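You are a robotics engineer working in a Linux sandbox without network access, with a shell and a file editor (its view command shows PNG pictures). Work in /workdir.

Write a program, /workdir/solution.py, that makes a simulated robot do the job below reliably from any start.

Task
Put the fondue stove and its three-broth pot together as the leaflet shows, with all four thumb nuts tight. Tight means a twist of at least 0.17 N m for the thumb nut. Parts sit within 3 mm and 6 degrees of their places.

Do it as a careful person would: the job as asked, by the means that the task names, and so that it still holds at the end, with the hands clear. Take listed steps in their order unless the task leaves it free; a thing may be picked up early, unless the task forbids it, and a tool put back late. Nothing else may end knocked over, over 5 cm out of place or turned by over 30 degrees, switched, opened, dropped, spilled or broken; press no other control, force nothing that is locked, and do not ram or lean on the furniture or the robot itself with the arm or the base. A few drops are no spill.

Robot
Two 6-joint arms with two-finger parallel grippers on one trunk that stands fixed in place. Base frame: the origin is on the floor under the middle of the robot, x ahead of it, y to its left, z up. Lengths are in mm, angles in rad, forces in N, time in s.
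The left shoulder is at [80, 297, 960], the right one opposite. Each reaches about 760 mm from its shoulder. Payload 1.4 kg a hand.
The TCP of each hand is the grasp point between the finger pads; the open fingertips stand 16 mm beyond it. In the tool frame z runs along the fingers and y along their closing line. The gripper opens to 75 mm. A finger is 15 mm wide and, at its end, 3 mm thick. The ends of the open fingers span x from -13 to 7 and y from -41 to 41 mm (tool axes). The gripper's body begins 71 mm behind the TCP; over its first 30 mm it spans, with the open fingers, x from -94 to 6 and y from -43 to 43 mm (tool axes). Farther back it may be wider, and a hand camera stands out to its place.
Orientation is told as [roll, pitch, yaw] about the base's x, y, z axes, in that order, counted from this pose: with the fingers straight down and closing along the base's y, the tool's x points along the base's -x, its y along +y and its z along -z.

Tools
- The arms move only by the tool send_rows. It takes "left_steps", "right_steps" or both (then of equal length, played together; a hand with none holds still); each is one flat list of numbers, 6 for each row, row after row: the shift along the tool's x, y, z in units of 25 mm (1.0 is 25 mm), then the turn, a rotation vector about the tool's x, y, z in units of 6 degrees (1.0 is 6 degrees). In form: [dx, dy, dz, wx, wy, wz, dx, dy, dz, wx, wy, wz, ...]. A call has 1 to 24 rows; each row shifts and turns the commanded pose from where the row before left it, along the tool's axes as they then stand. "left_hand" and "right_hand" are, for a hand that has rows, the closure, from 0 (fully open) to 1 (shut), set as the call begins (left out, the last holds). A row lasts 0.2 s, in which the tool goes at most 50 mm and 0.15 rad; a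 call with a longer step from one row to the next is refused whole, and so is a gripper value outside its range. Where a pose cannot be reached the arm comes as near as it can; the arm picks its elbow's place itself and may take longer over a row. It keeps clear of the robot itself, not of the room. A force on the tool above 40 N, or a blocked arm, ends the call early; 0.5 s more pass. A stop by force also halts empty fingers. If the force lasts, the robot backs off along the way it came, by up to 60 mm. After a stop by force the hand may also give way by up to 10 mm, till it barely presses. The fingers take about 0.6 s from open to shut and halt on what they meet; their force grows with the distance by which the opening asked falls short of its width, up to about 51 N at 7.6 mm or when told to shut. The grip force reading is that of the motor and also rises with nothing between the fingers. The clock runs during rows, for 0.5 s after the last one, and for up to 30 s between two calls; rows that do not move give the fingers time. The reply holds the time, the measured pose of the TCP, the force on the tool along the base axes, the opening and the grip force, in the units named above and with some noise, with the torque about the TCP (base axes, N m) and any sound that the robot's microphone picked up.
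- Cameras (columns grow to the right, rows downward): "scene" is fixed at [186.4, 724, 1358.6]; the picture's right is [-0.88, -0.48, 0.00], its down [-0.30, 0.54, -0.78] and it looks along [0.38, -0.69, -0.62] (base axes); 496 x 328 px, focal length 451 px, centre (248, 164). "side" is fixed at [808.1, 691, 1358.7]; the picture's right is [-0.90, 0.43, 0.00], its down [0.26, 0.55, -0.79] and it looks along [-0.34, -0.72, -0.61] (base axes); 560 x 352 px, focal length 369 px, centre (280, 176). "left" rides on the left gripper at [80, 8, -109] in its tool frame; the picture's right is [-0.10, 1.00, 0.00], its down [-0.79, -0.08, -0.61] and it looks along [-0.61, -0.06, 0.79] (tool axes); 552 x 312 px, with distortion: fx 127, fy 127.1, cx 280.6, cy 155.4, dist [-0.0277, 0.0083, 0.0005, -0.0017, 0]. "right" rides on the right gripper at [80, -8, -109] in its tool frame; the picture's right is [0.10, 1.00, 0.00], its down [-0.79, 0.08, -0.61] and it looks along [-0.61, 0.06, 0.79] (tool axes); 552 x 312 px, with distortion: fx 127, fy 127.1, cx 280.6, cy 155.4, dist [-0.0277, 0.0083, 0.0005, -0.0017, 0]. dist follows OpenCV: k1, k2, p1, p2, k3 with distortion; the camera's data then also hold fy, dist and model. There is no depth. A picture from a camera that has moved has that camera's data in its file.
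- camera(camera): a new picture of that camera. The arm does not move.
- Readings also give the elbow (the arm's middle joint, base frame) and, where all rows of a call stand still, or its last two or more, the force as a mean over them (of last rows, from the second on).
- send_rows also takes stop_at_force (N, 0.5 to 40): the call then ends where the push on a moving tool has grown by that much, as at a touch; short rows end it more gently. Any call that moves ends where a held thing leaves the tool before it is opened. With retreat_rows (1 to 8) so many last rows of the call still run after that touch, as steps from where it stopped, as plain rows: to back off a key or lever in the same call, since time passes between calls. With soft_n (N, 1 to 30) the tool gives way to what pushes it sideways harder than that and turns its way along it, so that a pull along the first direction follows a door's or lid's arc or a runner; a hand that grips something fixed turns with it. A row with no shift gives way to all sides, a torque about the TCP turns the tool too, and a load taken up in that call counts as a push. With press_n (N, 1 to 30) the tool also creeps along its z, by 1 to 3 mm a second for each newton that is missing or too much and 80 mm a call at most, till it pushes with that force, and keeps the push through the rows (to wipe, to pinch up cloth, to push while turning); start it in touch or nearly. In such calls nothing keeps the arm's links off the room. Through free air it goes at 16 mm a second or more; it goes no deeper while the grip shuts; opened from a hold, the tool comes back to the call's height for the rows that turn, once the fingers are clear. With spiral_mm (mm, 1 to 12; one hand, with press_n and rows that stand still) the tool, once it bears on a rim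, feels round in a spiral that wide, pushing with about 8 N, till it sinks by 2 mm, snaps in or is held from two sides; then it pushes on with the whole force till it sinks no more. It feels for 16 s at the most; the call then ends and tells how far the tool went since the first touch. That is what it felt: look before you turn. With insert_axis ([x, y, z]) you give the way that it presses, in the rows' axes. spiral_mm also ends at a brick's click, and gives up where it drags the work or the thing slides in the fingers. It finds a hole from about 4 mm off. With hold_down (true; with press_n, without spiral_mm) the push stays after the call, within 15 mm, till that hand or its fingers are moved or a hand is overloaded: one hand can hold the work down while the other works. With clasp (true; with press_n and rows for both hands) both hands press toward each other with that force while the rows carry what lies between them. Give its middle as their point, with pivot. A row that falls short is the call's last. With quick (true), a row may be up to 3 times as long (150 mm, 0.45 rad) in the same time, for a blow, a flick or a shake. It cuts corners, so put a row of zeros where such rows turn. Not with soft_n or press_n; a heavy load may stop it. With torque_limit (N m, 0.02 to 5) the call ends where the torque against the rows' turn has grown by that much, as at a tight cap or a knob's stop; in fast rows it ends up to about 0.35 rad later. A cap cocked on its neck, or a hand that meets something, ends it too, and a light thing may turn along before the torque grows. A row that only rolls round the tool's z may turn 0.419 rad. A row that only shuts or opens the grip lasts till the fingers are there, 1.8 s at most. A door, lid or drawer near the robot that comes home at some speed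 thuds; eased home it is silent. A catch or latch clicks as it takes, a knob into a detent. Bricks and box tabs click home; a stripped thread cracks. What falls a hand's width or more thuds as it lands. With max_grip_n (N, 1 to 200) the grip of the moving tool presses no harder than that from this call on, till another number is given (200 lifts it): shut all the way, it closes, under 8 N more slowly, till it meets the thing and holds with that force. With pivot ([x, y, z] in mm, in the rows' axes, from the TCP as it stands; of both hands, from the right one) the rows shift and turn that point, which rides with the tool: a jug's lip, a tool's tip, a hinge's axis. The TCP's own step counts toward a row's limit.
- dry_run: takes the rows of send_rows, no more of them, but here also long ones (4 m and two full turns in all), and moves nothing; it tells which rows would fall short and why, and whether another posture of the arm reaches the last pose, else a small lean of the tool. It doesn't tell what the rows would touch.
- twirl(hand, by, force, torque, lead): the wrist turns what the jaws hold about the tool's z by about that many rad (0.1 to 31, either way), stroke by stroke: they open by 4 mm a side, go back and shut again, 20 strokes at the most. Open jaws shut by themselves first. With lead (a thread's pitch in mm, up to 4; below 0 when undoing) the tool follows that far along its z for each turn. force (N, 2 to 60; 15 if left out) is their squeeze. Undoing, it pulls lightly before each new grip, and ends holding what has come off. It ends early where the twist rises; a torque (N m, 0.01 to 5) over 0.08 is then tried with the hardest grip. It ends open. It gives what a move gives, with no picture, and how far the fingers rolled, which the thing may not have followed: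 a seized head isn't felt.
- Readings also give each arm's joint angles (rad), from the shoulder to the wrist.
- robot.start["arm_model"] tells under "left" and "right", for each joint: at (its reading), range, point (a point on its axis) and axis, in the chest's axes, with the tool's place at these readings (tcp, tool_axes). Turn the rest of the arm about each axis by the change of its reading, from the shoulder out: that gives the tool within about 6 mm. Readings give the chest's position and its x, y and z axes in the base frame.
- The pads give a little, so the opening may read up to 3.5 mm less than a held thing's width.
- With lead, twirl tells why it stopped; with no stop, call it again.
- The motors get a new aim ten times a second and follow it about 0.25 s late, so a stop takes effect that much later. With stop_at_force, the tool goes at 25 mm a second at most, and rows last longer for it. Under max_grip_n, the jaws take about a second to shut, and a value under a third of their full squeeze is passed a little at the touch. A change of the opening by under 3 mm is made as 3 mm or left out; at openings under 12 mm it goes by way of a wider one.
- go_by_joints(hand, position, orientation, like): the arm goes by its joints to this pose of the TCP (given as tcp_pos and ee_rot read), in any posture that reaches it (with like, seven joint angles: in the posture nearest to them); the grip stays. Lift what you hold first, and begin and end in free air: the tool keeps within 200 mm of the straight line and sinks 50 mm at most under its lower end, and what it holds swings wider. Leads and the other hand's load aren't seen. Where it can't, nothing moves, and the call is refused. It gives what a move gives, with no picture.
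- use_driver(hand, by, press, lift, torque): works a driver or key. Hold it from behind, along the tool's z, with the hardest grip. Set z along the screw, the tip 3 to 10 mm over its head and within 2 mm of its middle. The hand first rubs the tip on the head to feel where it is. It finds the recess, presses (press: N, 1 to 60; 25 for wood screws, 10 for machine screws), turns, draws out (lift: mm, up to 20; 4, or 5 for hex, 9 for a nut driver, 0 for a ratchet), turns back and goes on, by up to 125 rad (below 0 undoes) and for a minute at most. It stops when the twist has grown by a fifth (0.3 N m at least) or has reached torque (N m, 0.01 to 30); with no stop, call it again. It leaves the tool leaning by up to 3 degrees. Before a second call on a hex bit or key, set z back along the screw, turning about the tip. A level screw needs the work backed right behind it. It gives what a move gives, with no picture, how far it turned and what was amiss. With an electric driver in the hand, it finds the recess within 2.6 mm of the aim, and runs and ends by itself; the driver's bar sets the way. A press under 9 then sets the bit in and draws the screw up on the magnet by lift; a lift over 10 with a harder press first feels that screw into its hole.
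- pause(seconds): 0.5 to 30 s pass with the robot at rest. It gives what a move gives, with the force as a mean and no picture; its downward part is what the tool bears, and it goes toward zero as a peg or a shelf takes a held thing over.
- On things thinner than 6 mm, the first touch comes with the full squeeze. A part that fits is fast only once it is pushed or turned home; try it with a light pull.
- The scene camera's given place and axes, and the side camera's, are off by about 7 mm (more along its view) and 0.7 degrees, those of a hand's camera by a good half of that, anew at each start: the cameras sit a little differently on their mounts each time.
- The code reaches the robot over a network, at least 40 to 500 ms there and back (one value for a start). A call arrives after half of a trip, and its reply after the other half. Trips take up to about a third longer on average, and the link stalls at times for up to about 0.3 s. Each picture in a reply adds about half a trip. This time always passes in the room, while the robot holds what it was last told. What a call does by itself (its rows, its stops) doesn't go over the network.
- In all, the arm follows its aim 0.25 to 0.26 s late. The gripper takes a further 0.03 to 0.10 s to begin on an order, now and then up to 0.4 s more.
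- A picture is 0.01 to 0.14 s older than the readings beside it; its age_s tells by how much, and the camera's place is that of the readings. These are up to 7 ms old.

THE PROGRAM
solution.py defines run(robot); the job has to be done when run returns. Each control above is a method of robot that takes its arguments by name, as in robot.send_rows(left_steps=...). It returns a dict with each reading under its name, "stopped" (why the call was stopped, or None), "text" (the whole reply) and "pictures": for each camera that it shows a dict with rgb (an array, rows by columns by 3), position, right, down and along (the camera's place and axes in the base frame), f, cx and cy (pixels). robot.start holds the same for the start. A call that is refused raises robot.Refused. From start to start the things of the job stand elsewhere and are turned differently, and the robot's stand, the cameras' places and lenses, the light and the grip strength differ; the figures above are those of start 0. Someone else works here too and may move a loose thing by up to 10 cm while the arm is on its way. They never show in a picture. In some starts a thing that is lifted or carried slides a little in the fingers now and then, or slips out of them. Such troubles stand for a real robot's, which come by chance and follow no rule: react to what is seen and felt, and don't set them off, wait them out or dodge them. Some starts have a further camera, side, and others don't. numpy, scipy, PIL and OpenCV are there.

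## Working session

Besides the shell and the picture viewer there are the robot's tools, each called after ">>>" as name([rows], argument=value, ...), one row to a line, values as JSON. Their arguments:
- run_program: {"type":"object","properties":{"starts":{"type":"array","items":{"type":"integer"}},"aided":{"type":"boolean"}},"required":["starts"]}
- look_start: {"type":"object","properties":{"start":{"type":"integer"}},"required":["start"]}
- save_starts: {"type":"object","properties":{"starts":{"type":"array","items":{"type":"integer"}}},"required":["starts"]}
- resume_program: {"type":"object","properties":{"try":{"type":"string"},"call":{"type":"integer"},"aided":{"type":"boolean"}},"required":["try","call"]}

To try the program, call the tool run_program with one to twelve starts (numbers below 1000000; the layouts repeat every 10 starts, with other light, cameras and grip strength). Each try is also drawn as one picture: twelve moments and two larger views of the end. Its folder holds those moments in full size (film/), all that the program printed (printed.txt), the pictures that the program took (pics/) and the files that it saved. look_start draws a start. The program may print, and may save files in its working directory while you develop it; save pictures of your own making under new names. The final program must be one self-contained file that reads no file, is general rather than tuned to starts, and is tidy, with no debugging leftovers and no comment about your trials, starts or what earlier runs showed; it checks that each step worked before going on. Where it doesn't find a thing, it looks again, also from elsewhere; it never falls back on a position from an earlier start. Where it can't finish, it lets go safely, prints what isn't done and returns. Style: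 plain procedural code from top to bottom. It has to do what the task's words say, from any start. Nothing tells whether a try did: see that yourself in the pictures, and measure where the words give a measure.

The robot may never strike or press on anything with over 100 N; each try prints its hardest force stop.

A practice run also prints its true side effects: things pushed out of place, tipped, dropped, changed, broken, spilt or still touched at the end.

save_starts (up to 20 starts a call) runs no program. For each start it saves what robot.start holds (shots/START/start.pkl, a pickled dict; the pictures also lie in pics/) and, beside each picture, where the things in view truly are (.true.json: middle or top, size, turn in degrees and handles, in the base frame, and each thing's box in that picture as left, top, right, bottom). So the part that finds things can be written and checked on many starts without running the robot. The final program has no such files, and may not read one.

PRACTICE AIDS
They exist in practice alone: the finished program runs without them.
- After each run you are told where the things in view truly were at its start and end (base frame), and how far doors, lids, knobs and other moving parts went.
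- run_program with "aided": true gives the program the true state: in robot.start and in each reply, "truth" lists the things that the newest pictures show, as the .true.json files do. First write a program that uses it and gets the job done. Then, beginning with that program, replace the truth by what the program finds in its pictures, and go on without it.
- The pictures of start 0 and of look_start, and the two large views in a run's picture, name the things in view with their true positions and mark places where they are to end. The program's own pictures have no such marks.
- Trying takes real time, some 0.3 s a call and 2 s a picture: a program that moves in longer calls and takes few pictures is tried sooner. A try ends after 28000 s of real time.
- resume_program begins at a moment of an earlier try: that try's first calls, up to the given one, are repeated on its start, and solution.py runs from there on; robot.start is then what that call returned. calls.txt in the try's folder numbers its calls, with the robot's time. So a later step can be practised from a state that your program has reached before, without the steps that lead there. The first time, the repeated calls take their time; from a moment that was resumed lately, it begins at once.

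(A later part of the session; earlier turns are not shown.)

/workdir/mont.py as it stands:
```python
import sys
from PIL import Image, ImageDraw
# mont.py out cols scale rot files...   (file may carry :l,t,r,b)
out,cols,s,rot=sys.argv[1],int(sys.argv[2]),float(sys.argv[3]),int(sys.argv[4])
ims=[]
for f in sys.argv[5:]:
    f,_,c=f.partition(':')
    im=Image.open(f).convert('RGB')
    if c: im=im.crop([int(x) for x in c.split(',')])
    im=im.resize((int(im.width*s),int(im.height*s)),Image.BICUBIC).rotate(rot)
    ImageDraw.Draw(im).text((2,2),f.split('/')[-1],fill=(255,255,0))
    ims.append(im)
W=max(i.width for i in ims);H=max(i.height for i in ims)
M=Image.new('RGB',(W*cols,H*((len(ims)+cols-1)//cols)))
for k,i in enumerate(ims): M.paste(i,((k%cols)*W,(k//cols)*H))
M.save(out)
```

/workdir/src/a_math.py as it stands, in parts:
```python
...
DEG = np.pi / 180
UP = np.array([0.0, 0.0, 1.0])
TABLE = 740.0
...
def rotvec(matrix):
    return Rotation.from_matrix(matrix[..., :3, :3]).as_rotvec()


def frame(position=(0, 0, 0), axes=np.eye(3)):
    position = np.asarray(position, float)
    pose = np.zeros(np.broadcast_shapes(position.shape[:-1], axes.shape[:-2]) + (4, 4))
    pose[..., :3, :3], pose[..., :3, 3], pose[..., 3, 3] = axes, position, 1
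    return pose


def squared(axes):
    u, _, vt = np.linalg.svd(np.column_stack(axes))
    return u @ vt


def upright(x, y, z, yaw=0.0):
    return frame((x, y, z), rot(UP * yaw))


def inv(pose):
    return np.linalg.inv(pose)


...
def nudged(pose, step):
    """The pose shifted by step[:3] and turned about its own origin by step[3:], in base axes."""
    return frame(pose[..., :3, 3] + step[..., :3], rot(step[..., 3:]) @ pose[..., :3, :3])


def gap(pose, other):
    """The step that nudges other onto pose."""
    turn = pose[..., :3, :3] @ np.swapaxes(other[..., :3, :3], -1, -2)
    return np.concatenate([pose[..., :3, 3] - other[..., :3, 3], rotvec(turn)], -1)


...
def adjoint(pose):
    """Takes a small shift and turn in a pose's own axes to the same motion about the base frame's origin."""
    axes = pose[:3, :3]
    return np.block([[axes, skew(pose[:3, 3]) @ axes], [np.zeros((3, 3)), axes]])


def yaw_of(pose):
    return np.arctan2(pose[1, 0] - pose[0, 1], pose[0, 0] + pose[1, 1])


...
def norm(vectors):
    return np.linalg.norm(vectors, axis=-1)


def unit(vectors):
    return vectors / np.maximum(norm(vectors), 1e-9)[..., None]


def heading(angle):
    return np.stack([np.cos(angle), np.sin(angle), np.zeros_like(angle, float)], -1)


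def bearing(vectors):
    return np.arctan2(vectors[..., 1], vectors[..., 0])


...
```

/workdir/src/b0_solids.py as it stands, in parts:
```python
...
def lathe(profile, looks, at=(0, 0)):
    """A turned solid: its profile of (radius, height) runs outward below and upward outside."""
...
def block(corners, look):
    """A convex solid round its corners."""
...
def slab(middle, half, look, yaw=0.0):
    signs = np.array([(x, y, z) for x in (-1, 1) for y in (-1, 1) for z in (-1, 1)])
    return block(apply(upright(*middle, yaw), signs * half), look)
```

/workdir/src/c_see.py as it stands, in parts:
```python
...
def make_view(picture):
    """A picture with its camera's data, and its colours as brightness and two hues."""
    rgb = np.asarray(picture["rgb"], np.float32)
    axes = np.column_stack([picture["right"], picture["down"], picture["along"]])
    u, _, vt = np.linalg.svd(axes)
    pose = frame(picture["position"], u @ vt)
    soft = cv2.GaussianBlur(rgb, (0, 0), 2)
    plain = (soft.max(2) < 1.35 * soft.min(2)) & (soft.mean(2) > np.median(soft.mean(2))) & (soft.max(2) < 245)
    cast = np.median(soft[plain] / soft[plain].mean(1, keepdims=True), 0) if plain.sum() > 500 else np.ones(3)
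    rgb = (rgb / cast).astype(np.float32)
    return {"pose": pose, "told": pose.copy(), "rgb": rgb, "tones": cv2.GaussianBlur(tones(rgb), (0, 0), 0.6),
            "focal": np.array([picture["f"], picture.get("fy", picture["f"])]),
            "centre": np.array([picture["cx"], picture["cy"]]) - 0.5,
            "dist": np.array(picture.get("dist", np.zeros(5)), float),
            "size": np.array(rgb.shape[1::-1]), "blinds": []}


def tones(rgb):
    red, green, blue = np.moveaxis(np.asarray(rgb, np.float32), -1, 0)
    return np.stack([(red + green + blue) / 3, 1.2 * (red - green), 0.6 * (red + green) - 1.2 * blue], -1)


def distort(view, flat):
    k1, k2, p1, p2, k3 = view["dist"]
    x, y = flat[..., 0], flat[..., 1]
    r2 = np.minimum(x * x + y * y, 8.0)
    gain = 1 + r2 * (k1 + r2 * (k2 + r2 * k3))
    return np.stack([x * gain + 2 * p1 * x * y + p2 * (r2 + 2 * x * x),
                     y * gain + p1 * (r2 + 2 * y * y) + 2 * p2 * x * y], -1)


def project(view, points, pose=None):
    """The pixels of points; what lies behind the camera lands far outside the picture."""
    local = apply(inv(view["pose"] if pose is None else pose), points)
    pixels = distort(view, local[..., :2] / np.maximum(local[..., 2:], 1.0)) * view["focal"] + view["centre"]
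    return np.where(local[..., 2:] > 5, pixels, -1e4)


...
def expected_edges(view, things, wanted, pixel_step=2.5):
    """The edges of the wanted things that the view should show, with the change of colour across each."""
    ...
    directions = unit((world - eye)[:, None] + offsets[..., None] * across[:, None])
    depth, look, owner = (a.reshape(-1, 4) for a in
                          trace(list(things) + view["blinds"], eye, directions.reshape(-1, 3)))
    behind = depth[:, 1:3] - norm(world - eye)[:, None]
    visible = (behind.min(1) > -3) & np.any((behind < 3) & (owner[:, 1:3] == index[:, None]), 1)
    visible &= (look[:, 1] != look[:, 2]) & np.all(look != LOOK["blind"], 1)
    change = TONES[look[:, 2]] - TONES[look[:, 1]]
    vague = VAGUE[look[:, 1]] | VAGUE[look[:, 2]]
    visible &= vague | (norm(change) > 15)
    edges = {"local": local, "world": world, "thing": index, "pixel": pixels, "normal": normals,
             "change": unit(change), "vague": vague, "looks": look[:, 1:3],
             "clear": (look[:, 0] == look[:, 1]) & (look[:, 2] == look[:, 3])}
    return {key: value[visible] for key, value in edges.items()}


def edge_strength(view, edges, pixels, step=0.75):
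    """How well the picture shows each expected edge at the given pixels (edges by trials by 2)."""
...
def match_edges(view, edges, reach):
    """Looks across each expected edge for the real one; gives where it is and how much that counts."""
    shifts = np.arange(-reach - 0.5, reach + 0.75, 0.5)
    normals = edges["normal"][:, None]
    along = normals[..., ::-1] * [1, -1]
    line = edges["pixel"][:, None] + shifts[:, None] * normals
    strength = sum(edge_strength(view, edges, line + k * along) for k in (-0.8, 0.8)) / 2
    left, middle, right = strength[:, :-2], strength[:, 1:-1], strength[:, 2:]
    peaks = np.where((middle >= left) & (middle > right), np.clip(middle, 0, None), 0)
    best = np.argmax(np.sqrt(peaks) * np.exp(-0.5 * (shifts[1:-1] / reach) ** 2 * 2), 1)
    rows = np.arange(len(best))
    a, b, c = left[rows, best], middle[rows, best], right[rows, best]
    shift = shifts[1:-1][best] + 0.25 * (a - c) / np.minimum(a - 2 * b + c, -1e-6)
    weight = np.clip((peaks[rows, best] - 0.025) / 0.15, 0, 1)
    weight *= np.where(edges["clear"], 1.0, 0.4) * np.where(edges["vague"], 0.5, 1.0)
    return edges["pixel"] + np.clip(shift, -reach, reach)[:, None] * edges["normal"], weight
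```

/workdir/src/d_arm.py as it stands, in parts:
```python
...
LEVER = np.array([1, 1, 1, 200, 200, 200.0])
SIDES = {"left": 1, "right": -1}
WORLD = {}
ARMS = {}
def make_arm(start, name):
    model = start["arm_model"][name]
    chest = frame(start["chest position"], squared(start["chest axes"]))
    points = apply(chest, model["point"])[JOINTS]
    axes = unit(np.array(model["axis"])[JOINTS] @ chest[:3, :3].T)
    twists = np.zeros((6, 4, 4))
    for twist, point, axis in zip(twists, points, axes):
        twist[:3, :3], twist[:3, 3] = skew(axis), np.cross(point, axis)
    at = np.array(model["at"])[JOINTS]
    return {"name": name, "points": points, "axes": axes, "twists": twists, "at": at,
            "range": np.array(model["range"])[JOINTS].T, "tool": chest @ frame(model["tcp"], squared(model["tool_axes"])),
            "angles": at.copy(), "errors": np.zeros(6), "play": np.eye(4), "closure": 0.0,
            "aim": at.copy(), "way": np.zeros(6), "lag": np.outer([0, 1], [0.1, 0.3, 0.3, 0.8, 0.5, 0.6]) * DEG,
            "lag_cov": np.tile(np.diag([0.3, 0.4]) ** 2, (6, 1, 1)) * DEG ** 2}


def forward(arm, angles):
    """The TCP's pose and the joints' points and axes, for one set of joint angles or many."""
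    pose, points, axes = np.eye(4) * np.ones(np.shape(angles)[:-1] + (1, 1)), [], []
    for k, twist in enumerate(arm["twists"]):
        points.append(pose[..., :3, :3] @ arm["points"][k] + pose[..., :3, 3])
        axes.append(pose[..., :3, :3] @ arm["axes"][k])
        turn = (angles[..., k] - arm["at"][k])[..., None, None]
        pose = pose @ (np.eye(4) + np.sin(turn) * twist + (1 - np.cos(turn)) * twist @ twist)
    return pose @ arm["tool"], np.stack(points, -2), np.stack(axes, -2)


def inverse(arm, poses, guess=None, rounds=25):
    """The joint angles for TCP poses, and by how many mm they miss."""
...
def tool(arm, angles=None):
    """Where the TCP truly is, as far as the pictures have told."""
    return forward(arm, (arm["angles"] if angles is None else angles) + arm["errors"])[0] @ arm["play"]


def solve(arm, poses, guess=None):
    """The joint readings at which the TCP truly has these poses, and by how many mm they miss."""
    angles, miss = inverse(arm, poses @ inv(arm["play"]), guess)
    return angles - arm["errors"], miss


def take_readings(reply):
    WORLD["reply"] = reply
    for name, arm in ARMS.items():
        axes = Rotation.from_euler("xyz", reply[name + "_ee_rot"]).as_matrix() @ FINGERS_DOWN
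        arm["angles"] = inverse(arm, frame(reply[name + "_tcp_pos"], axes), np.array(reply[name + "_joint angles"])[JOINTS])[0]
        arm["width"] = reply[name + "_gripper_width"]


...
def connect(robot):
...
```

```bash
cd /workdir
python - <<'E'
import re
s=open('/workdir/src/c_see.py').read()
s=s.replace('''    axes = np.column_stack([picture["right"], picture["down"], picture["along"]])
    u, _, vt = np.linalg.svd(axes)
    pose = frame(picture["position"], u @ vt)
''','''    pose = frame(picture["position"], squared([picture["right"], picture["down"], picture["along"]]))
''')
s=s.replace('''"change": unit(change), "vague": vague, "looks": look[:, 1:3],''','''"change": unit(change), "vague": vague, "looks": look[:, 1:3], "slope": across * scale[:, None],
             "outward": (owner[:, 1] == index) * 1.0 - (owner[:, 2] == index),''')
open('/workdir/src/c_see.py','w').write(s)
E
cat > src/e_track.py <<'E'

# ---------------------------------------------------------------- where things are
# One Kalman filter holds the arms' errors, the cameras' mounts and the parts. Each camera and part
# has an offset from its carrier: the room (None), an arm or the stove's base.

PLAY = np.array([1.5, 1.5, 1.5, 0.3 * DEG, 0.3 * DEG, 0.3 * DEG])
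CAMERAS = {}
PARTS = []


def doubts(across, height, lean, yaw):
    return np.array([across, across, height, lean * DEG, lean * DEG, yaw * DEG])


def enlist(item, doubt):
    size = len(WORLD["cov"])
    item["slot"] = np.arange(size, size + len(doubt))
    WORLD["cov"] = np.pad(WORLD["cov"], (0, len(doubt)))
    WORLD["items"].append(item)
    loosen(item, doubt)
    return item


def loosen(item, doubt):
    WORLD["cov"][item["slot"], item["slot"]] += np.square(doubt)


def reset(item, pose, doubt):
    """Forgets what was known of an item; it now stands in the room at about this pose."""
    item.update(carrier=None, offset=pose)
    WORLD["cov"][item["slot"]] = WORLD["cov"][:, item["slot"]] = 0
    loosen(item, doubt)


def pose_of(item):
    if item is None:
        return np.eye(4)
    return tool(item) if "joints" in item else pose_of(item["carrier"]) @ item["offset"]


def motion_of(item):
    """How the item moves with each of the filter's unknowns."""
    if item is None:
        return np.zeros((6, len(WORLD["cov"])))
    motion = motion_of(item.get("carrier"))
    if "joints" in item:
        _, points, axes = forward(item, item["angles"] + item["errors"])
        motion[:, item["slot"][:6]] = np.hstack([np.cross(points, axes), axes]).T
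    if "slot" in item:
        motion[:, item["slot"][-6:]] += adjoint(pose_of(item))
    return motion


def correct(step):
    for item in WORLD["items"]:
        own = step[item["slot"]]
        key = "play" if "joints" in item else "offset"
        item[key] = item[key] @ frame(own[-6:-3], rot(own[-3:]))
        if "joints" in item:
            item["errors"] = item["errors"] + own[:6]


def age_play(arm, least=0.01):
    """What the pictures told of an arm's play holds only near where they were taken."""
    pose = forward(arm, arm["angles"])[0]
    kept = (1 - least) * np.exp(-(norm(gap(pose, arm["seen_at"]) * LEVER) / 300) ** 2)
    arm["seen_at"] = pose
    arm["play"] = frame(kept * arm["play"][:3, 3], rot(kept * rotvec(arm["play"])))
    WORLD["cov"][arm["slot"][6:]] *= kept
    WORLD["cov"][:, arm["slot"][6:]] *= kept
    loosen(arm, np.r_[np.zeros(6), PLAY * np.sqrt(1 - kept ** 2)])


def hand_over(item, carrier):
    """From now on the item moves with this carrier."""
    pose = pose_of(item)
    change = np.eye(len(WORLD["cov"]))
    change[item["slot"]] += inv(adjoint(pose)) @ (motion_of(item["carrier"]) - motion_of(carrier))
    WORLD["cov"] = change @ WORLD["cov"] @ change.T
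    item.update(carrier=carrier, offset=inv(pose_of(carrier)) @ pose)


def believe(item, pose, doubt, seen_from=None):
    """Takes in that the item is at a pose, or appears there to a camera, within a doubt in its own axes."""
    now = pose_of(item)
    step = inv(now) @ pose
    slopes = inv(adjoint(now)) @ (motion_of(item) - motion_of(seen_from))
    gain = WORLD["cov"] @ slopes.T @ inv(slopes @ WORLD["cov"] @ slopes.T + np.diag(np.square(doubt)))
    WORLD["cov"] -= gain @ slopes @ WORLD["cov"]
    correct(gain @ np.r_[step[:3, 3], rotvec(step)])


def start_tracking(start):
    WORLD.update(cov=np.zeros((0, 0)), items=[])
    CAMERAS.clear()
    PARTS.clear()
    for arm in ARMS.values():
        arm["seen_at"] = tool(arm)
        enlist(arm, np.r_[np.full(6, 1.6 * DEG), PLAY])
    for name, picture in start["pictures"].items():
        arm = ARMS.get(name)
        offset = inv(pose_of(arm)) @ make_view(picture)["pose"]
        CAMERAS[name] = enlist({"name": name, "carrier": arm, "offset": offset, "mount": offset},
                               doubts(3, 3, 0.35, 0.35) if arm else doubts(6, 10, 0.6, 0.6))


def fingers_of(arm):
    return [{"kind": "finger", "carrier": arm, "shape": FINGERS[side], "offset": frame((0, side * arm["width"] / 2, 0))}
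            for side in (-1, 1)]


def blinds_of(arm, own):
    """Rough shapes of an arm that hide what lies behind them."""
    blinds = [{"shape": HAND, "pose": tool(arm)}]
    blinds += [{"shape": FINGER_ROOTS[side] if own else FINGER_BLINDS[side], "pose": pose_of(finger)}
               for side, finger in zip((-1, 1), fingers_of(arm))]
    joints = forward(arm, arm["angles"] + arm["errors"])[1]
    for start, end in [] if own else zip(joints[:-1], joints[1:]):
        axis = unit(end - start)
        side = unit(np.cross(axis, [0.3, 0.9, 0.1]))
        link = lathe([(0, -45), (52, -45), (52, norm(end - start) + 45), (0, norm(end - start) + 45)], ["blind"] * 3)
        blinds.append({"shape": [link], "pose": frame(start, np.column_stack([side, np.cross(axis, side), axis]))})
    return blinds


def take_view(name):
    camera = CAMERAS[name]
    view = make_view(WORLD["robot"].camera(camera=name)["pictures"][name])
    arm = camera["carrier"]
    if arm:
        arm["angles"] = inverse(arm, view["pose"] @ inv(camera["mount"]), arm["angles"])[0]
        age_play(arm)
    view.update(camera=camera, pose=pose_of(camera),
                blinds=[blind for other in ARMS.values() for blind in blinds_of(other, other is arm)])
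    return view


def scene_for(view):
    """The parts whose places are known and the camera's own fingers, with their poses brought up to date."""
    arm = view["camera"]["carrier"]
    things = [part for part in PARTS if part["found"]] + (fingers_of(arm) if arm else [])
    for thing in things:
        thing["pose"] = pose_of(thing)
    return things


def evidence(edges, misses, weights):
    """The normal equations that a thing's edges give for its motion; a common shift or swelling counts little."""
    slopes = np.column_stack([edges["slope"], np.cross(edges["world"], edges["slope"]),
                              edges["normal"], edges["outward"], misses])
    sums = slopes.T @ (slopes * weights[:, None])
    bias = np.diag([0.12, 0.12, 0.25]) ** 2
    sums -= sums[:, 6:9] @ inv(sums[6:9, 6:9] + inv(bias)) @ sums[6:9]
    return sums[:6, :6], sums[:6, 9]


def digest(view, reaches=(5, 4, 3, 2, 2)):
    """Fits all that is known to the edges in a picture. Notes for each part how much of it showed as expected."""
    size = len(WORLD["cov"])
    total = np.zeros(size)
    for reach in reaches:
        things = scene_for(view)
        view["pose"] = pose_of(view["camera"])
        edges = expected_edges(view, things, range(len(things)))
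        misses, weights = match_edges(view, edges, reach)
        robust = weights / (1 + (misses / (0.25 * reach)) ** 2) / 0.8 ** 2
        matrix, vector, camera = np.zeros((size, size)), np.zeros(size), motion_of(view["camera"])
        for k, thing in enumerate(things):
            own = edges["thing"] == k
            worth = edges["worth"][own]
            thing["shown"] = worth.sum()
            thing["support"] = (worth * (weights[own] > 0.3 * worth) * (abs(misses[own]) < 1)).sum() / max(worth.sum(), 1e-9)
            if own.sum() > 5 and (reach > 2 or thing["support"] > 0.35):
                square, line = evidence({key: value[own] for key, value in edges.items()}, misses[own], robust[own])
                motion = motion_of(thing) - camera
                matrix += motion.T @ square @ motion
                vector += motion.T @ line
        cov = np.linalg.solve(np.eye(size) + WORLD["cov"] @ matrix, WORLD["cov"])
        step = cov @ (vector + matrix @ total) - total
        correct(step)
        total += step
    WORLD["cov"] = (cov + cov.T) / 2
    view["pose"] = pose_of(view["camera"])
E
python - <<'E'
s=open('/workdir/src/c_see.py').read()
s=s.replace('''             "clear": (look[:, 0] == look[:, 1]) & (look[:, 2] == look[:, 3])}''','''             "worth": np.where(clear, 1.0, 0.4) * np.where(vague, 0.5, 1.0)}''')
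s=s.replace('''    visible &= vague | (norm(change) > 15)
''','''    visible &= vague | (norm(change) > 15)
    clear = (look[:, 0] == look[:, 1]) & (look[:, 2] == look[:, 3])
''')
s=s.replace('''    weight = np.clip((peaks[rows, best] - 0.025) / 0.15, 0, 1)
    weight *= np.where(edges["clear"], 1.0, 0.4) * np.where(edges["vague"], 0.5, 1.0)
    return edges["pixel"] + np.clip(shift, -reach, reach)[:, None] * edges["normal"], weight''','''    return np.clip(shift, -reach, reach), np.clip((peaks[rows, best] - 0.025) / 0.15, 0, 1) * edges["worth"]''')
s=s.replace("gives where it is and how much that counts","gives how many pixels off it is and how much that counts")
open('/workdir/src/c_see.py','w').write(s)
s=open('/workdir/src/d_arm.py').read()
s=s.replace('"twists": twists','"joints": twists').replace('arm["twists"]','arm["joints"]').replace(', "closure": 0.0','')
open('/workdir/src/d_arm.py','w').write(s)
E
python mont.py v/m.png 2 3 180 runs/006_start0/pics/006_left.png:160,90,400,290 runs/006_start3/pics/007_right.png:160,90,400,290 runs/006_start4/pics/012_left.png:160,90,400,290 runs/006_start7/pics/007_right.png:160,90,400,290; ls runs/006_start0/pics | tr '\n' ' '
```

```text
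000_left.json 000_left.png 000_right.json 000_right.png 000_scene.json 000_scene.png 000_side.json 000_side.png 002_left.json 002_left.png 003_right.json 003_right.png 004_scene.json 004_scene.png 006_left.json 006_left.png 007_right.json 007_right.png 009_left.json 009_left.png 010_right.json 010_right.png 013_left.json 013_left.png 014_right.json 014_right.png 016_left.json 016_left.png 017_right.json 017_right.png 020_left.json 020_left.png 021_right.json 021_right.png Traceback (most recent call last):
  File "/workdir/mont.py", line 8, in <module>
    im=Image.open(f).convert('RGB')
       ~~~~~~~~~~^^^
    fp = builtins.open(filename, "rb")
FileNotFoundError: [Errno 2] No such file or directory: 'runs/006_start4/pics/012_left.png'
```

View /workdir/v/m.png

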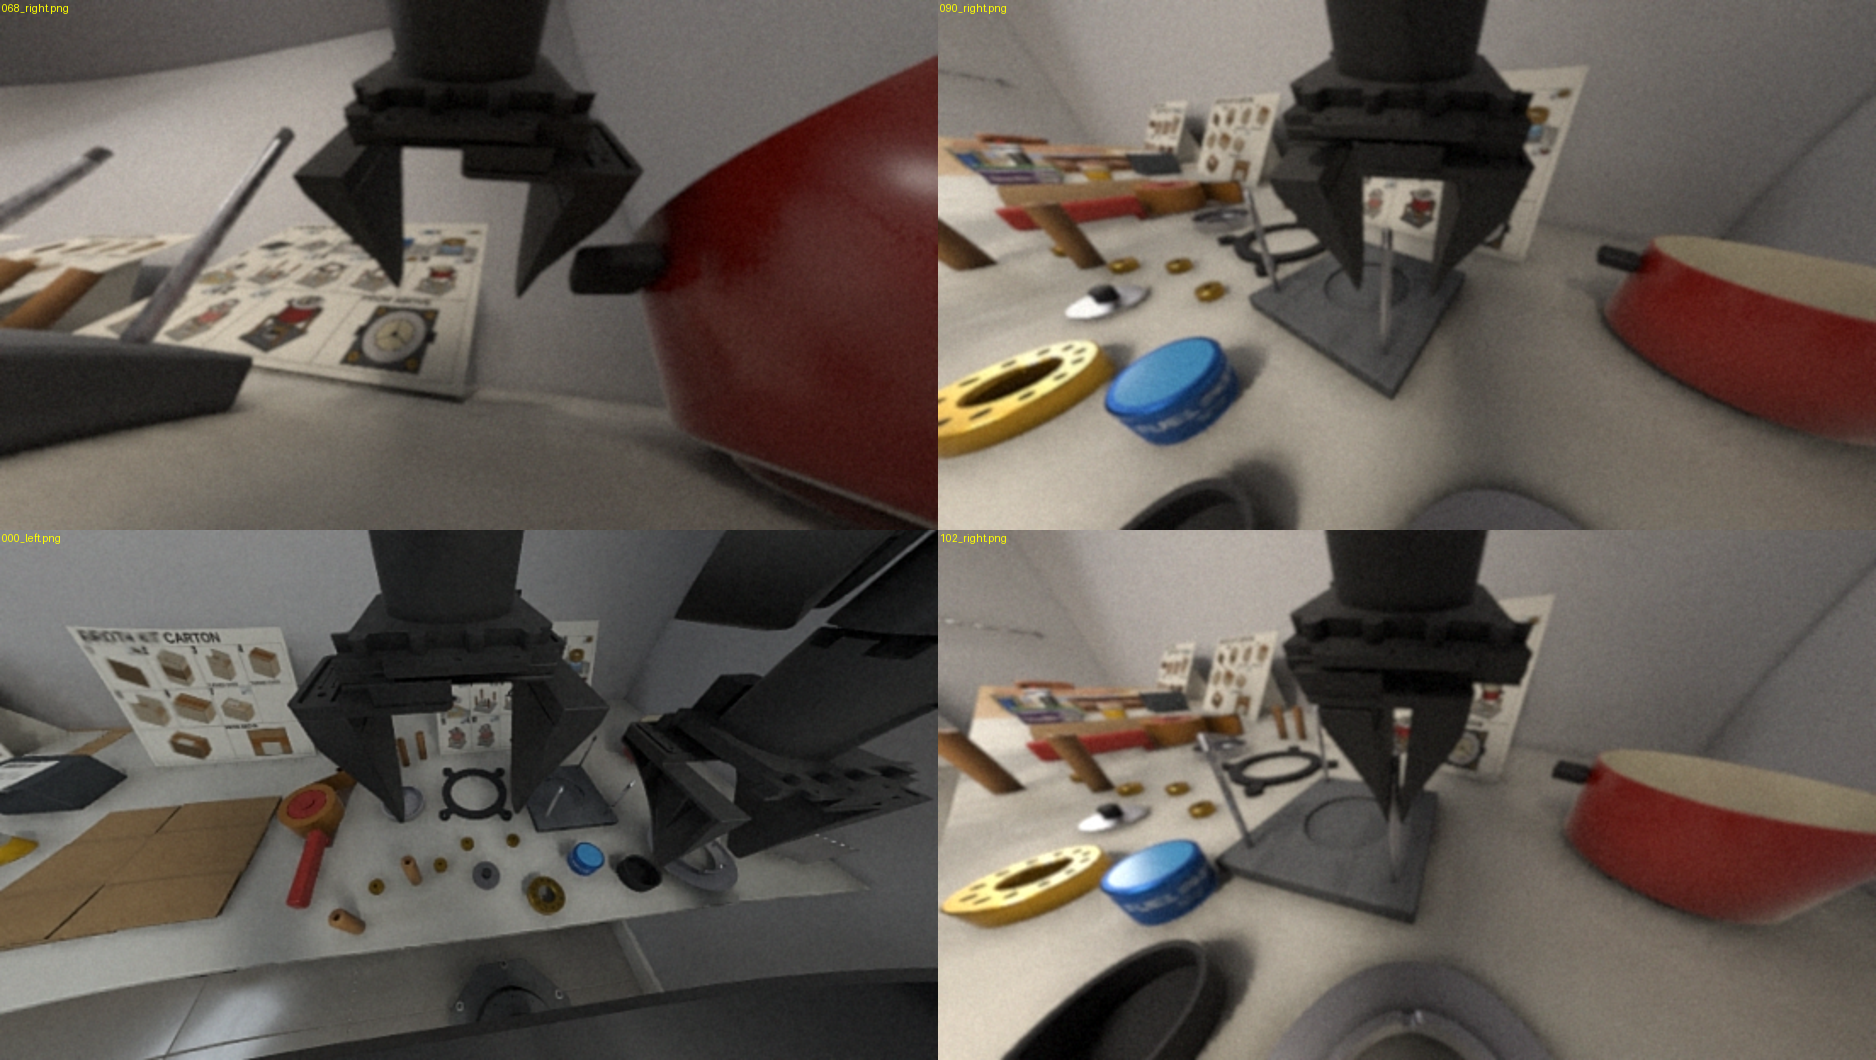

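```bash
cd /workdir; python - <<'E'
import pickle,numpy as np
v,t,G=pickle.load(open('v/ba1.pkl','rb'));print({k:round(float(x),1) for k,x in G.items()})
E
cat > src/b1_shapes.py <<'E'


def mirrored(corners, side, look):
    return [block([(x, side * y, z) for x, y, z in corners], look)]


CORNERS = np.array([(67.0, 67.0), (67.0, -67.0), (-67.0, 67.0), (-67.0, -67.0)])
SHAPES = {
    "base": [slab((0, 0, 8), (87.5, 87.5, 8), "slate"), lathe([(44, 16.05), (0, 16.05)], ["recess"])]
            + [lathe([(3, 16), (3, 117.5), (0, 117.5)], ["rod"] * 2, corner) for corner in CORNERS],
    "dish": [lathe([(0, 0), (43, 0), (47, 20), (44, 20), (40, 3), (34, 3), (34, 10.4), (30, 10.4), (30, 3), (0, 3)],
                   ["mirror", "mirror", "steel", "dim", "dim", "dim", "steel", "dim", "dim"])],
    "cup": [lathe([(0, 0), (29, 0), (29, 28), (26, 28), (26, 3), (0, 3)], ["black"] * 5)],
    "tin": [lathe([(0, 0), (25, 0), (25, 38), (21, 38), (0, 38)], ["blue", "blue", "blue", "paste"])],
    "cover": [lathe([(26, 0), (29, 0), (29, 19), (14, 19), (14, 16), (26, 16), (26, 0)], ["brass"] * 6)],
    "snuffer": [lathe([(0, 0), (12, 0), (12, 4), (25, 4), (25, 6.8), (7.5, 6.8), (7.5, 22), (0, 22)],
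                      ["dim"] * 3 + ["steel"] * 2 + ["black"] * 2)],
    "leg": [lathe([(4, 0), (11, 0), (11, 80), (4, 80), (4, 0)], ["wood"] * 3 + ["hole"])],
    "ring": [lathe([(57, 0), (75.5, 0), (75.5, 10), (57, 10), (57, 0)], ["black"] * 4)]
            + [lathe([(4, 0), (12, 0), (12, 10), (4, 10), (4, 0)], ["black"] * 4, corner) for corner in CORNERS]
            + [slab((*0.84 * corner, 5), (7, 7, 5), "black", bearing(corner)) for corner in CORNERS],
    "nut": [lathe([(3, 0), (12, 0), (12, 13), (3, 13), (3, 0)], ["brass"] * 3 + ["hole"])],
    "pot": [lathe([(0, 0), (55, 0), (55, 5), (63, 5), (70, 90), (67.5, 90), (60, 8), (0, 8)], ["red"] * 5 + ["cream"] * 2)]
           + [slab((side * 84, 0, 69), (16, 15, 5), "black") for side in (-1, 1)],
    "divider": [lathe([(0, 76), (8.5, 76), (8.5, 96), (0, 96)], ["black"] * 3)]
               + [slab(33 * heading(turn) + 33 * UP, (33, 1, 33), "mirror", turn) for turn in np.radians([0, 120, 240])],
    "guard": [lathe([(64, 0), (72, 8), (47, 14), (47, 23), (43, 23), (43, 11), (64, 0)],
                    ["dim", "steel", "mirror", "steel", "mirror", "dim"])],
}
FINGER = [(7, 0, 16), (7, 3, 16), (1, 0, 16), (1, 3, 16), (7, 0, -30), (7, 16.3, -30), (-45, 0, -30), (-45, 6, -30)]
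FINGER_ROOT = [(x, y, z) for x in (11, -90) for y in (-4, 29) for z in (-62,)] + [(x, y, -22) for x in (11, -42) for y in (-4, 18)]
FINGERS = {side: mirrored(FINGER, side, "finger") for side in (-1, 1)}
FINGER_ROOTS = {side: mirrored(FINGER_ROOT, side, "blind") for side in (-1, 1)}
FINGER_BLINDS = {side: mirrored(FINGER_ROOT + [(x, y, 22) for x in (12, -4) for y in (-5, 8)], side, "blind") for side in (-1, 1)}
HAND = [slab((-43, 0, -64), (54, 66, 10), "blind"), slab((-44, 0, -86), (54, 47, 17), "blind"),
        slab((-43, 0, -150), (34, 34, 50), "blind")]
E
cat > dev.py <<'E'
import pickle,glob,json,sys,time,os
SRC=sorted(glob.glob('/workdir/src/*.py'))
for f in SRC: exec(compile(open(f).read(),f,'exec'))
np.set_printoptions(precision=2,suppress=True,linewidth=170)
NAMES={'steel drip dish':'dish','black burner cup':'cup','blue fuel tin':'tin','brass flame cover':'cover','snuffer lid':'snuffer','wooden leg':'leg','black support ring':'ring','red enamel pot':'pot','three-way divider':'divider','splash guard':'guard','thumb nut':'nut'}
BASES=[(560,-55),(595,0),(640,0),(648,-105),(605,-105),(603,-155),(501,-50.5),(610,-55),(603,-55),(500,-105)]
def truth(i):
    T=[('base',upright(*BASES[i%10],TABLE))]
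    for f in sorted(glob.glob(f'shots/{i%10}/pics/*.true.json')+glob.glob(f'shots/{i%10+10}/pics/*.true.json')):
        for t in json.load(open(f))['things']:
            k=NAMES[t['name']];P=upright(*t['centre'][:2],TABLE,t['yaw']*DEG)
            if k=='divider': P=P@upright(0,-16.5,0,np.pi/2)
            if not any(kk==k and norm(PP[:3,3]-P[:3,3])<5 for kk,PP in T): T.append((k,P))
    return T
def draw(view,things=None,s=2,flip=True):
    im=cv2.resize(np.clip(view['rgb'],0,255).astype(np.uint8)[...,::-1],None,fx=s,fy=s,interpolation=cv2.INTER_CUBIC)
    if things:
        e=expected_edges(view,things,range(len(things)))
        for p in e['pixel']: cv2.circle(im,tuple(int(round(x*16)) for x in (p+.5)*s-.5),10 if s<4 else 16,(0,255,0),-1,cv2.LINE_AA,4)
    return im[::-1,::-1].copy() if flip and view['focal'][0]<200 else im
def grid(ims,cols,out='v/m.png'):
    h=max(i.shape[0] for i in ims);w=max(i.shape[1] for i in ims);rows=-(-len(ims)//cols)
    M=np.zeros((h*rows,w*cols,3),np.uint8)
    for k,i in enumerate(ims): M[k//cols*h:k//cols*h+i.shape[0],k%cols*w:k%cols*w+i.shape[1]]=i
    cv2.imwrite(out,M)
def loadlog(run):
    L=pickle.load(open(f'runs/{run}/log.pkl','rb'))
    for n,(name,k,r) in enumerate(L):
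        for c,p in r.get('pictures',{}).items():
            if 'rgb' not in p: p['rgb']=cv2.imread(f'runs/{run}/pics/{n:03d}_{c}.png')[...,::-1]
    return L
class Replay:
    Refused=RuntimeError
    def __init__(s,L): s.L=L;s.start=L[0][2];s.n=0
    def __getattr__(s,name):
        def f(**k):
            s.n+=1
            if s.n>=len(s.L) or s.L[s.n][0]!=name: raise SystemExit(f'replay ends at {s.n}')
            return s.L[s.n][2]
        return f
def views_of(L):
    """take the views of a log in turn"""
    R=Replay(L);connect(R);start_tracking(R.start);yield None
    for n in range(1,len(L)):
        if L[n][0]=='camera':
            R.n=n-1;v=take_view(L[n][1]['camera']);v['n']=n;yield v
        elif 'left_tcp_pos' in L[n][2]: take_readings(L[n][2])
E
python - <<'E'
s=open('/workdir/src/c_see.py').read()
s=s.replace('''

def distort(''','''

TONES = tones([colour or (0, 0, 0) for colour in COLOURS.values()])


def distort(''',1)
open('/workdir/src/c_see.py','w').write(s)
E
cat > t5.py <<'E'
exec(open('dev.py').read())
def coarse(v,span=5,step=1.0):
    things=[p for p in scene_for(v) if p['kind']!='finger']
    e=expected_edges(v,things,range(len(things)),5)
    m=e['worth']==1;e={k:x[m] for k,x in e.items()}
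    best=(-1,None);a=np.arange(-span,span+.1,step)*DEG
    for x in a:
        ws=np.array([(x,y,z) for y in a for z in a])
        px=np.stack([project(v,e['world'],nudged(v['pose'],np.r_[0,0,0,w])) for w in ws],1)
        sc=np.clip(edge_strength(v,e,px,2.0),0,.4).sum(0);k=sc.argmax()
        if sc[k]>best[0]: best=(sc[k],ws[k])
    believe(v['camera'],nudged(v['pose'],np.r_[0,0,0,best[1]]),doubts(8,8,1.5,1.5))
ALL={}
for i in range(10):
    L=loadlog(f'006_start{i}');g=views_of(L);next(g)
    for k,P in truth(i): PARTS.append(enlist(dict(kind=k,shape=SHAPES[k],carrier=None,offset=P,found=True),doubts(4,.01,.001,2) if k=='base' else doubts(.4,.01,.001,.4)))
    V=[];t0=time.time()
    for v in g:
        if v['n']<5: coarse(v,5 if v['n']<4 else 1.5,1 if v['n']<4 else .3)
        digest(v,(7,6,5,4,3,2,2));V.append(v);v['things']=[{k:t[k] for k in('kind','shape','pose','shown','support')} for t in scene_for(v)]
        v['camera']={'name':v['camera']['name'],'carrier':None}
    ALL[i]=V
    b=pose_of(PARTS[0])
    print(i,round(time.time()-t0,1),b[:2,3],round(yaw_of(b)/DEG,2),[round(np.average([t['support'] for t in v['things']],weights=[t['shown'] for t in v['things']]),2).item() for v in V])
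    for h in SIDES: d=inv(CAMERAS[h]['mount'])@CAMERAS[h]['offset'];print('   ',ARMS[h]['errors']/DEG,CAMERAS[h]['offset'][:3,3]-CAMERAS[h]['mount'][:3,3],rotvec(d)/DEG)
pickle.dump(ALL,open('v/all6.pkl','wb'))
grid([draw(ALL[i][k],ALL[i][k]['things'],1.7) for i,k in((0,3),(3,4),(4,5),(7,6))],2)
E
python t5.py
```

```text
{'bw': 87.4, 'bh': 16.9, 'rr': 44.0, 'rd': 3.0, 'rod': 66.9, 'rodr': 2.9, 'rodh': 117.4, 'ro': 75.5, 'ri': 57.1, 'lug': 11.9, 'lugh': 3.7, 'd_ro': 43.8, 'd_ri': 43.8, 'd_rb': 43.3, 'd_r2': 33.8, 'd_r1': 30.2, 'd_h2': 10.4, 'd_f': 3.0, 'c_ro': 28.9, 'c_ri': 26.0, 'c_f': 3.0, 'c_h': 27.2, 't_r': 24.3, 't_h': 37.2, 't_p': 20.9, 'v_r': 28.3, 'v_h': 18.2, 'v_i': 13.8, 's_r': 25.2, 's_t': 6.8, 's_k': 7.5, 's_h': 20.2, 'l_r': 10.5, 'l_h': 80.0, 'l_i': 3.7, 'n_r': 11.8, 'n_h': 12.1, 'n_i': 2.8, 'p_r': 70.1, 'p_ri': 67.6, 'p_rb': 62.8, 'p_h': 90.0, 'p_hz': 69.1, 'p_ht': 10.1, 'p_hw': 15.2, 'dv_h': 66.0, 'dv_k': 8.6, 'dv_l': 64.8, 'g_r': 72.8, 'g_z': 8.4, 'g_ri': 43.2, 'g_rc': 47.0, 'g_zc': 9.1, 'g_h': 21.4}[ WARN:0@0.343] global loadsave.cpp:275 findDecoder imread_('runs/006_start0/pics/012_left.png'): can't open/read file: check file path/integrity
Traceback (most recent call last):
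  File "/workdir/t5.py", line 15, in <module>
    L=loadlog(f'006_start{i}');g=views_of(L);next(g)
  File "<string>", line 30, in loadlog
TypeError: 'NoneType' object is not subscriptable
```

```bash
cd /workdir; head -14 runs/006_start0/calls.txt | tr '\n' ';'; python - <<'E'
import pickle
L=pickle.load(open('runs/006_start0/log.pkl','rb'));print([(n,a[0],len(a[1].get('left_steps',[]))//6) for n,a in enumerate(L[:15])]);print(L[11][2]['text'][:900])
s=open('dev.py').read()
s=s.replace("""    for n,(name,k,r) in enumerate(L):
        for c,p in r.get('pictures',{}).items():
            if 'rgb' not in p: p['rgb']=cv2.imread(f'runs/{run}/pics/{n:03d}_{c}.png')[...,::-1]
""","""    F={c:sorted(glob.glob(f'runs/{run}/pics/*_{c}.png'),key=lambda f:int(os.path.basename(f).split('_')[0])) for c in('left','right','scene','side')}
    for n,(name,k,r) in enumerate(L):
        for c,p in r.get('pictures',{}).items():
            p['file']=F[c].pop(0)
            if 'rgb' not in p: p['rgb']=cv2.imread(p['file'])[...,::-1]
""")
open('dev.py','w').write(s)
E
python t5.py
```

```text
1 2.2 s send_rows;2 2.3 s camera;3 2.4 s camera;4 2.6 s camera;5 4.4 s send_rows;6 4.5 s camera;7 4.7 s camera;8 6.7 s send_rows;9 6.8 s camera;10 6.9 s camera;11 9.6 s send_rows;12 9.7 s camera;13 9.8 s camera;14 12.7 s send_rows;[(0, 'start', 0), (1, 'send_rows', 8), (2, 'camera', 0), (3, 'camera', 0), (4, 'camera', 0), (5, 'send_rows', 6), (6, 'camera', 0), (7, 'camera', 0), (8, 'send_rows', 7), (9, 'camera', 0), (10, 'camera', 0), (11, 'send_rows', 10), (12, 'camera', 0), (13, 'camera', 0), (14, 'send_rows', 11)]
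t: 9.6
left_tcp_pos: [420.0, 140.2, 910.8]
left_ee_rot: [0.002, -0.003, -0.175]
left_ft_force: [-2.2, 1.5, 0.3]
left_moment: [0.07, -0.04, 0.0]
left_gripper_width: 75.0
left_grasp_force: 0.2
left_joint angles: [0.394, 0.672, 0.0, 1.199, 1.267, 1.573, 0.22]
left_elbow: [229.9, 228.9, 1167.1]
right_tcp_pos: [327.4, -279.4, 929.6]
right_ee_rot: [-0.002, -0.169, -0.7]
right_ft_force: [3.3, 0.4, 0.2]
right_moment: [-0.03, 0.05, 0.02]
right_gripper_width: 75.0
right_grasp_force: 0.0
right_joint angles: [0.04, 0.012, 0.0, 1.998, 1.007, 1.686, 0.733]
right_elbow: [83.0, -299.1, 1223.9]
left joints allow a turn about the tool's z of: [2.269, -1.745]
right joints allow a turn about the tool's z of: [1.222, -2.967]
chest position: [0.0, -0.1, 960.1]
chest axes: [[1.0, 0.0, 0.0], [0.0, 1.0, 0.0], [0.0, 0.0, 1.0]]Traceback (most recent call last):
  File "/workdir/t5.py", line 20, in <module>
    digest(v,(7,6,5,4,3,2,2));V.append(v);v['things']=[{k:t[k] for k in('kind','shape','pose','shown','support')} for t in scene_for(v)]
                                                          ~^^^
KeyError: 'shown'
```

```bash
cd /workdir; sed -i "s/{k:t\[k\] for k in('kind','shape','pose','shown','support')}/{k:t.get(k,0) for k in('kind','shape','pose','shown','support')}/" t5.py; python t5.py
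```

```text
0 4.3 [551.13 -50.17] 0.07 [0.81, 0.8, 0.54, 0.82, 0.79, 0.89, 0.81, 0.82, 0.79, 0.91, 0.73, 0.73, 0.82]
    [-0.25  0.8  -1.1   0.9  -0.35 -0.18] [ 0.31 -2.95  1.91] [ 0.2  -0.07 -0.24]
    [ 0.08  0.91 -1.42  1.14  1.36  0.7 ] [ 5.56 -1.72  0.68] [ 0.16 -0.25  0.04]
1 3.9 [601.33  -0.47] 0.04 [0.77, 0.76, 0.91, 0.83, 0.83, 0.86, 0.78, 0.8, 0.8, 0.85, 0.73, 0.78, 0.81]
    [ 0.21  1.7  -2.01  1.88  1.57  0.37] [-5.13 -1.08  6.2 ] [ 0.14  0.3  -0.01]
    [-0.22 -0.11 -0.24 -0.52 -0.43 -0.47] [5.36 2.86 0.11] [-0.31  0.32  0.21]
2 3.9 [651.59  -0.48] -0.01 [0.77, 0.79, 0.82, 0.81, 0.86, 0.8, 0.68, 0.82, 0.86, 0.79, 0.79, 0.74, 0.83]
    [-0.26  1.98 -2.56  2.83 -0.43 -3.58] [ 6.13 -6.07 -3.85] [ 0.85 -0.15  0.12]
    [-0.31 -0.05 -0.4  -0.26  0.35  4.07] [ 0.02 -4.76 -2.38] [-0.39 -0.06  0.44]
3 4.2 [ 651.57 -100.69] 0.02 [0.79, 0.69, 0.85, 0.8, 0.8, 0.85, 0.76, 0.83, 0.82, 0.91, 0.77, 0.79, 0.73]
    [ 0.32  0.88 -1.23  1.08  1.82  0.37] [ 0.04 -0.24  8.86] [ 0.33  0.21 -0.02]
    [-0.23  0.04 -0.62 -0.09  0.18  2.02] [-0.07  1.84  2.72] [-0.28 -0.04  0.07]
4 4.2 [ 601.92 -100.37] 0.08 [0.77, 0.77, 0.87, 0.79, 0.86, 0.85, 0.75, 0.83, 0.89, 0.87, 0.8, 0.76, 0.76]
    [-0.3   1.37 -1.8   1.95 -0.37 -2.53] [-5.22  1.96  4.87] [ 0.4   0.23 -0.03]
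    [-0.06 -0.42  0.2  -1.39 -0.27  0.33] [4.11 0.23 0.23] [-0.35  0.06  0.05]
5 4.1 [ 601.62 -150.85] 0.08 [0.76, 0.74, 0.86, 0.85, 0.8, 0.84, 0.71, 0.86, 0.84, 0.91, 0.77, 0.77, 0.76]
    [-0.52  1.14 -1.67  1.88 -0.33  2.16] [ 9.17 -3.28 -1.85] [ 0.75 -0.04 -0.17]
    [-0.76  1.32 -1.86  1.83 -0.55 -1.26] [ 5.79  4.5  -6.01] [ 0.53 -0.01  0.1 ]
6 4.1 [501.24 -49.91] 0.06 [0.76, 0.78, 0.86, 0.75, 0.81, 0.76, 0.8, 0.73, 0.81, 0.85, 0.74, 0.78, 0.81]
    [ 0.25  0.95 -1.3   1.25  0.99 -2.02] [-0.56 -1.63  0.52] [0.2  0.04 0.02]
    [-0.45  0.97 -1.14  0.97 -0.25 -0.42] [-1.62 -4.16 -3.54] [ 0.47 -0.27  0.19]
7 4.0 [601.58 -50.45] 0.01 [0.77, 0.71, 0.75, 0.82, 0.8, 0.84, 0.82, 0.82, 0.82, 0.87, 0.69, 0.73, 0.73]
    [-0.53  1.35 -1.9   2.02 -0.6  -0.11] [-0.37  1.4  -0.07] [ 0.4   0.07 -0.2 ]
    [-0.3   1.29 -1.57  1.37  0.44 -1.41] [3.46 3.72 1.94] [ 0.43 -0.21 -0.24]
8 4.2 [602.02 -50.51] -0.05 [0.82, 0.71, 0.84, 0.8, 0.76, 0.88, 0.67, 0.81, 0.77, 0.86, 0.72, 0.73, 0.75]
    [-0.89 -0.07 -0.23 -0.19 -1.63  0.84] [-0.57 -0.03  7.07] [-0.32 -0.06 -0.18]
    [ 0.59 -0.29 -0.41 -0.39  2.21  1.92] [ 12.75   0.82 -10.23] [-0.19 -0.18 -0.04]
9 4.2 [ 501.19 -100.36] 0.01 [0.79, 0.74, 0.81, 0.86, 0.73, 0.82, 0.72, 0.78, 0.74, 0.9, 0.71, 0.9, 0.76]
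    [ 0.14 -0.55  0.39 -0.81  0.16 -0.13] [ 6.66 -0.75  0.66] [-0.39  0.   -0.12]
    [-1.01  0.05 -0.61  0.18 -2.02 -0.28] [ 0.13 -2.54  4.61] [-0.11 -0.04  0.21]
```

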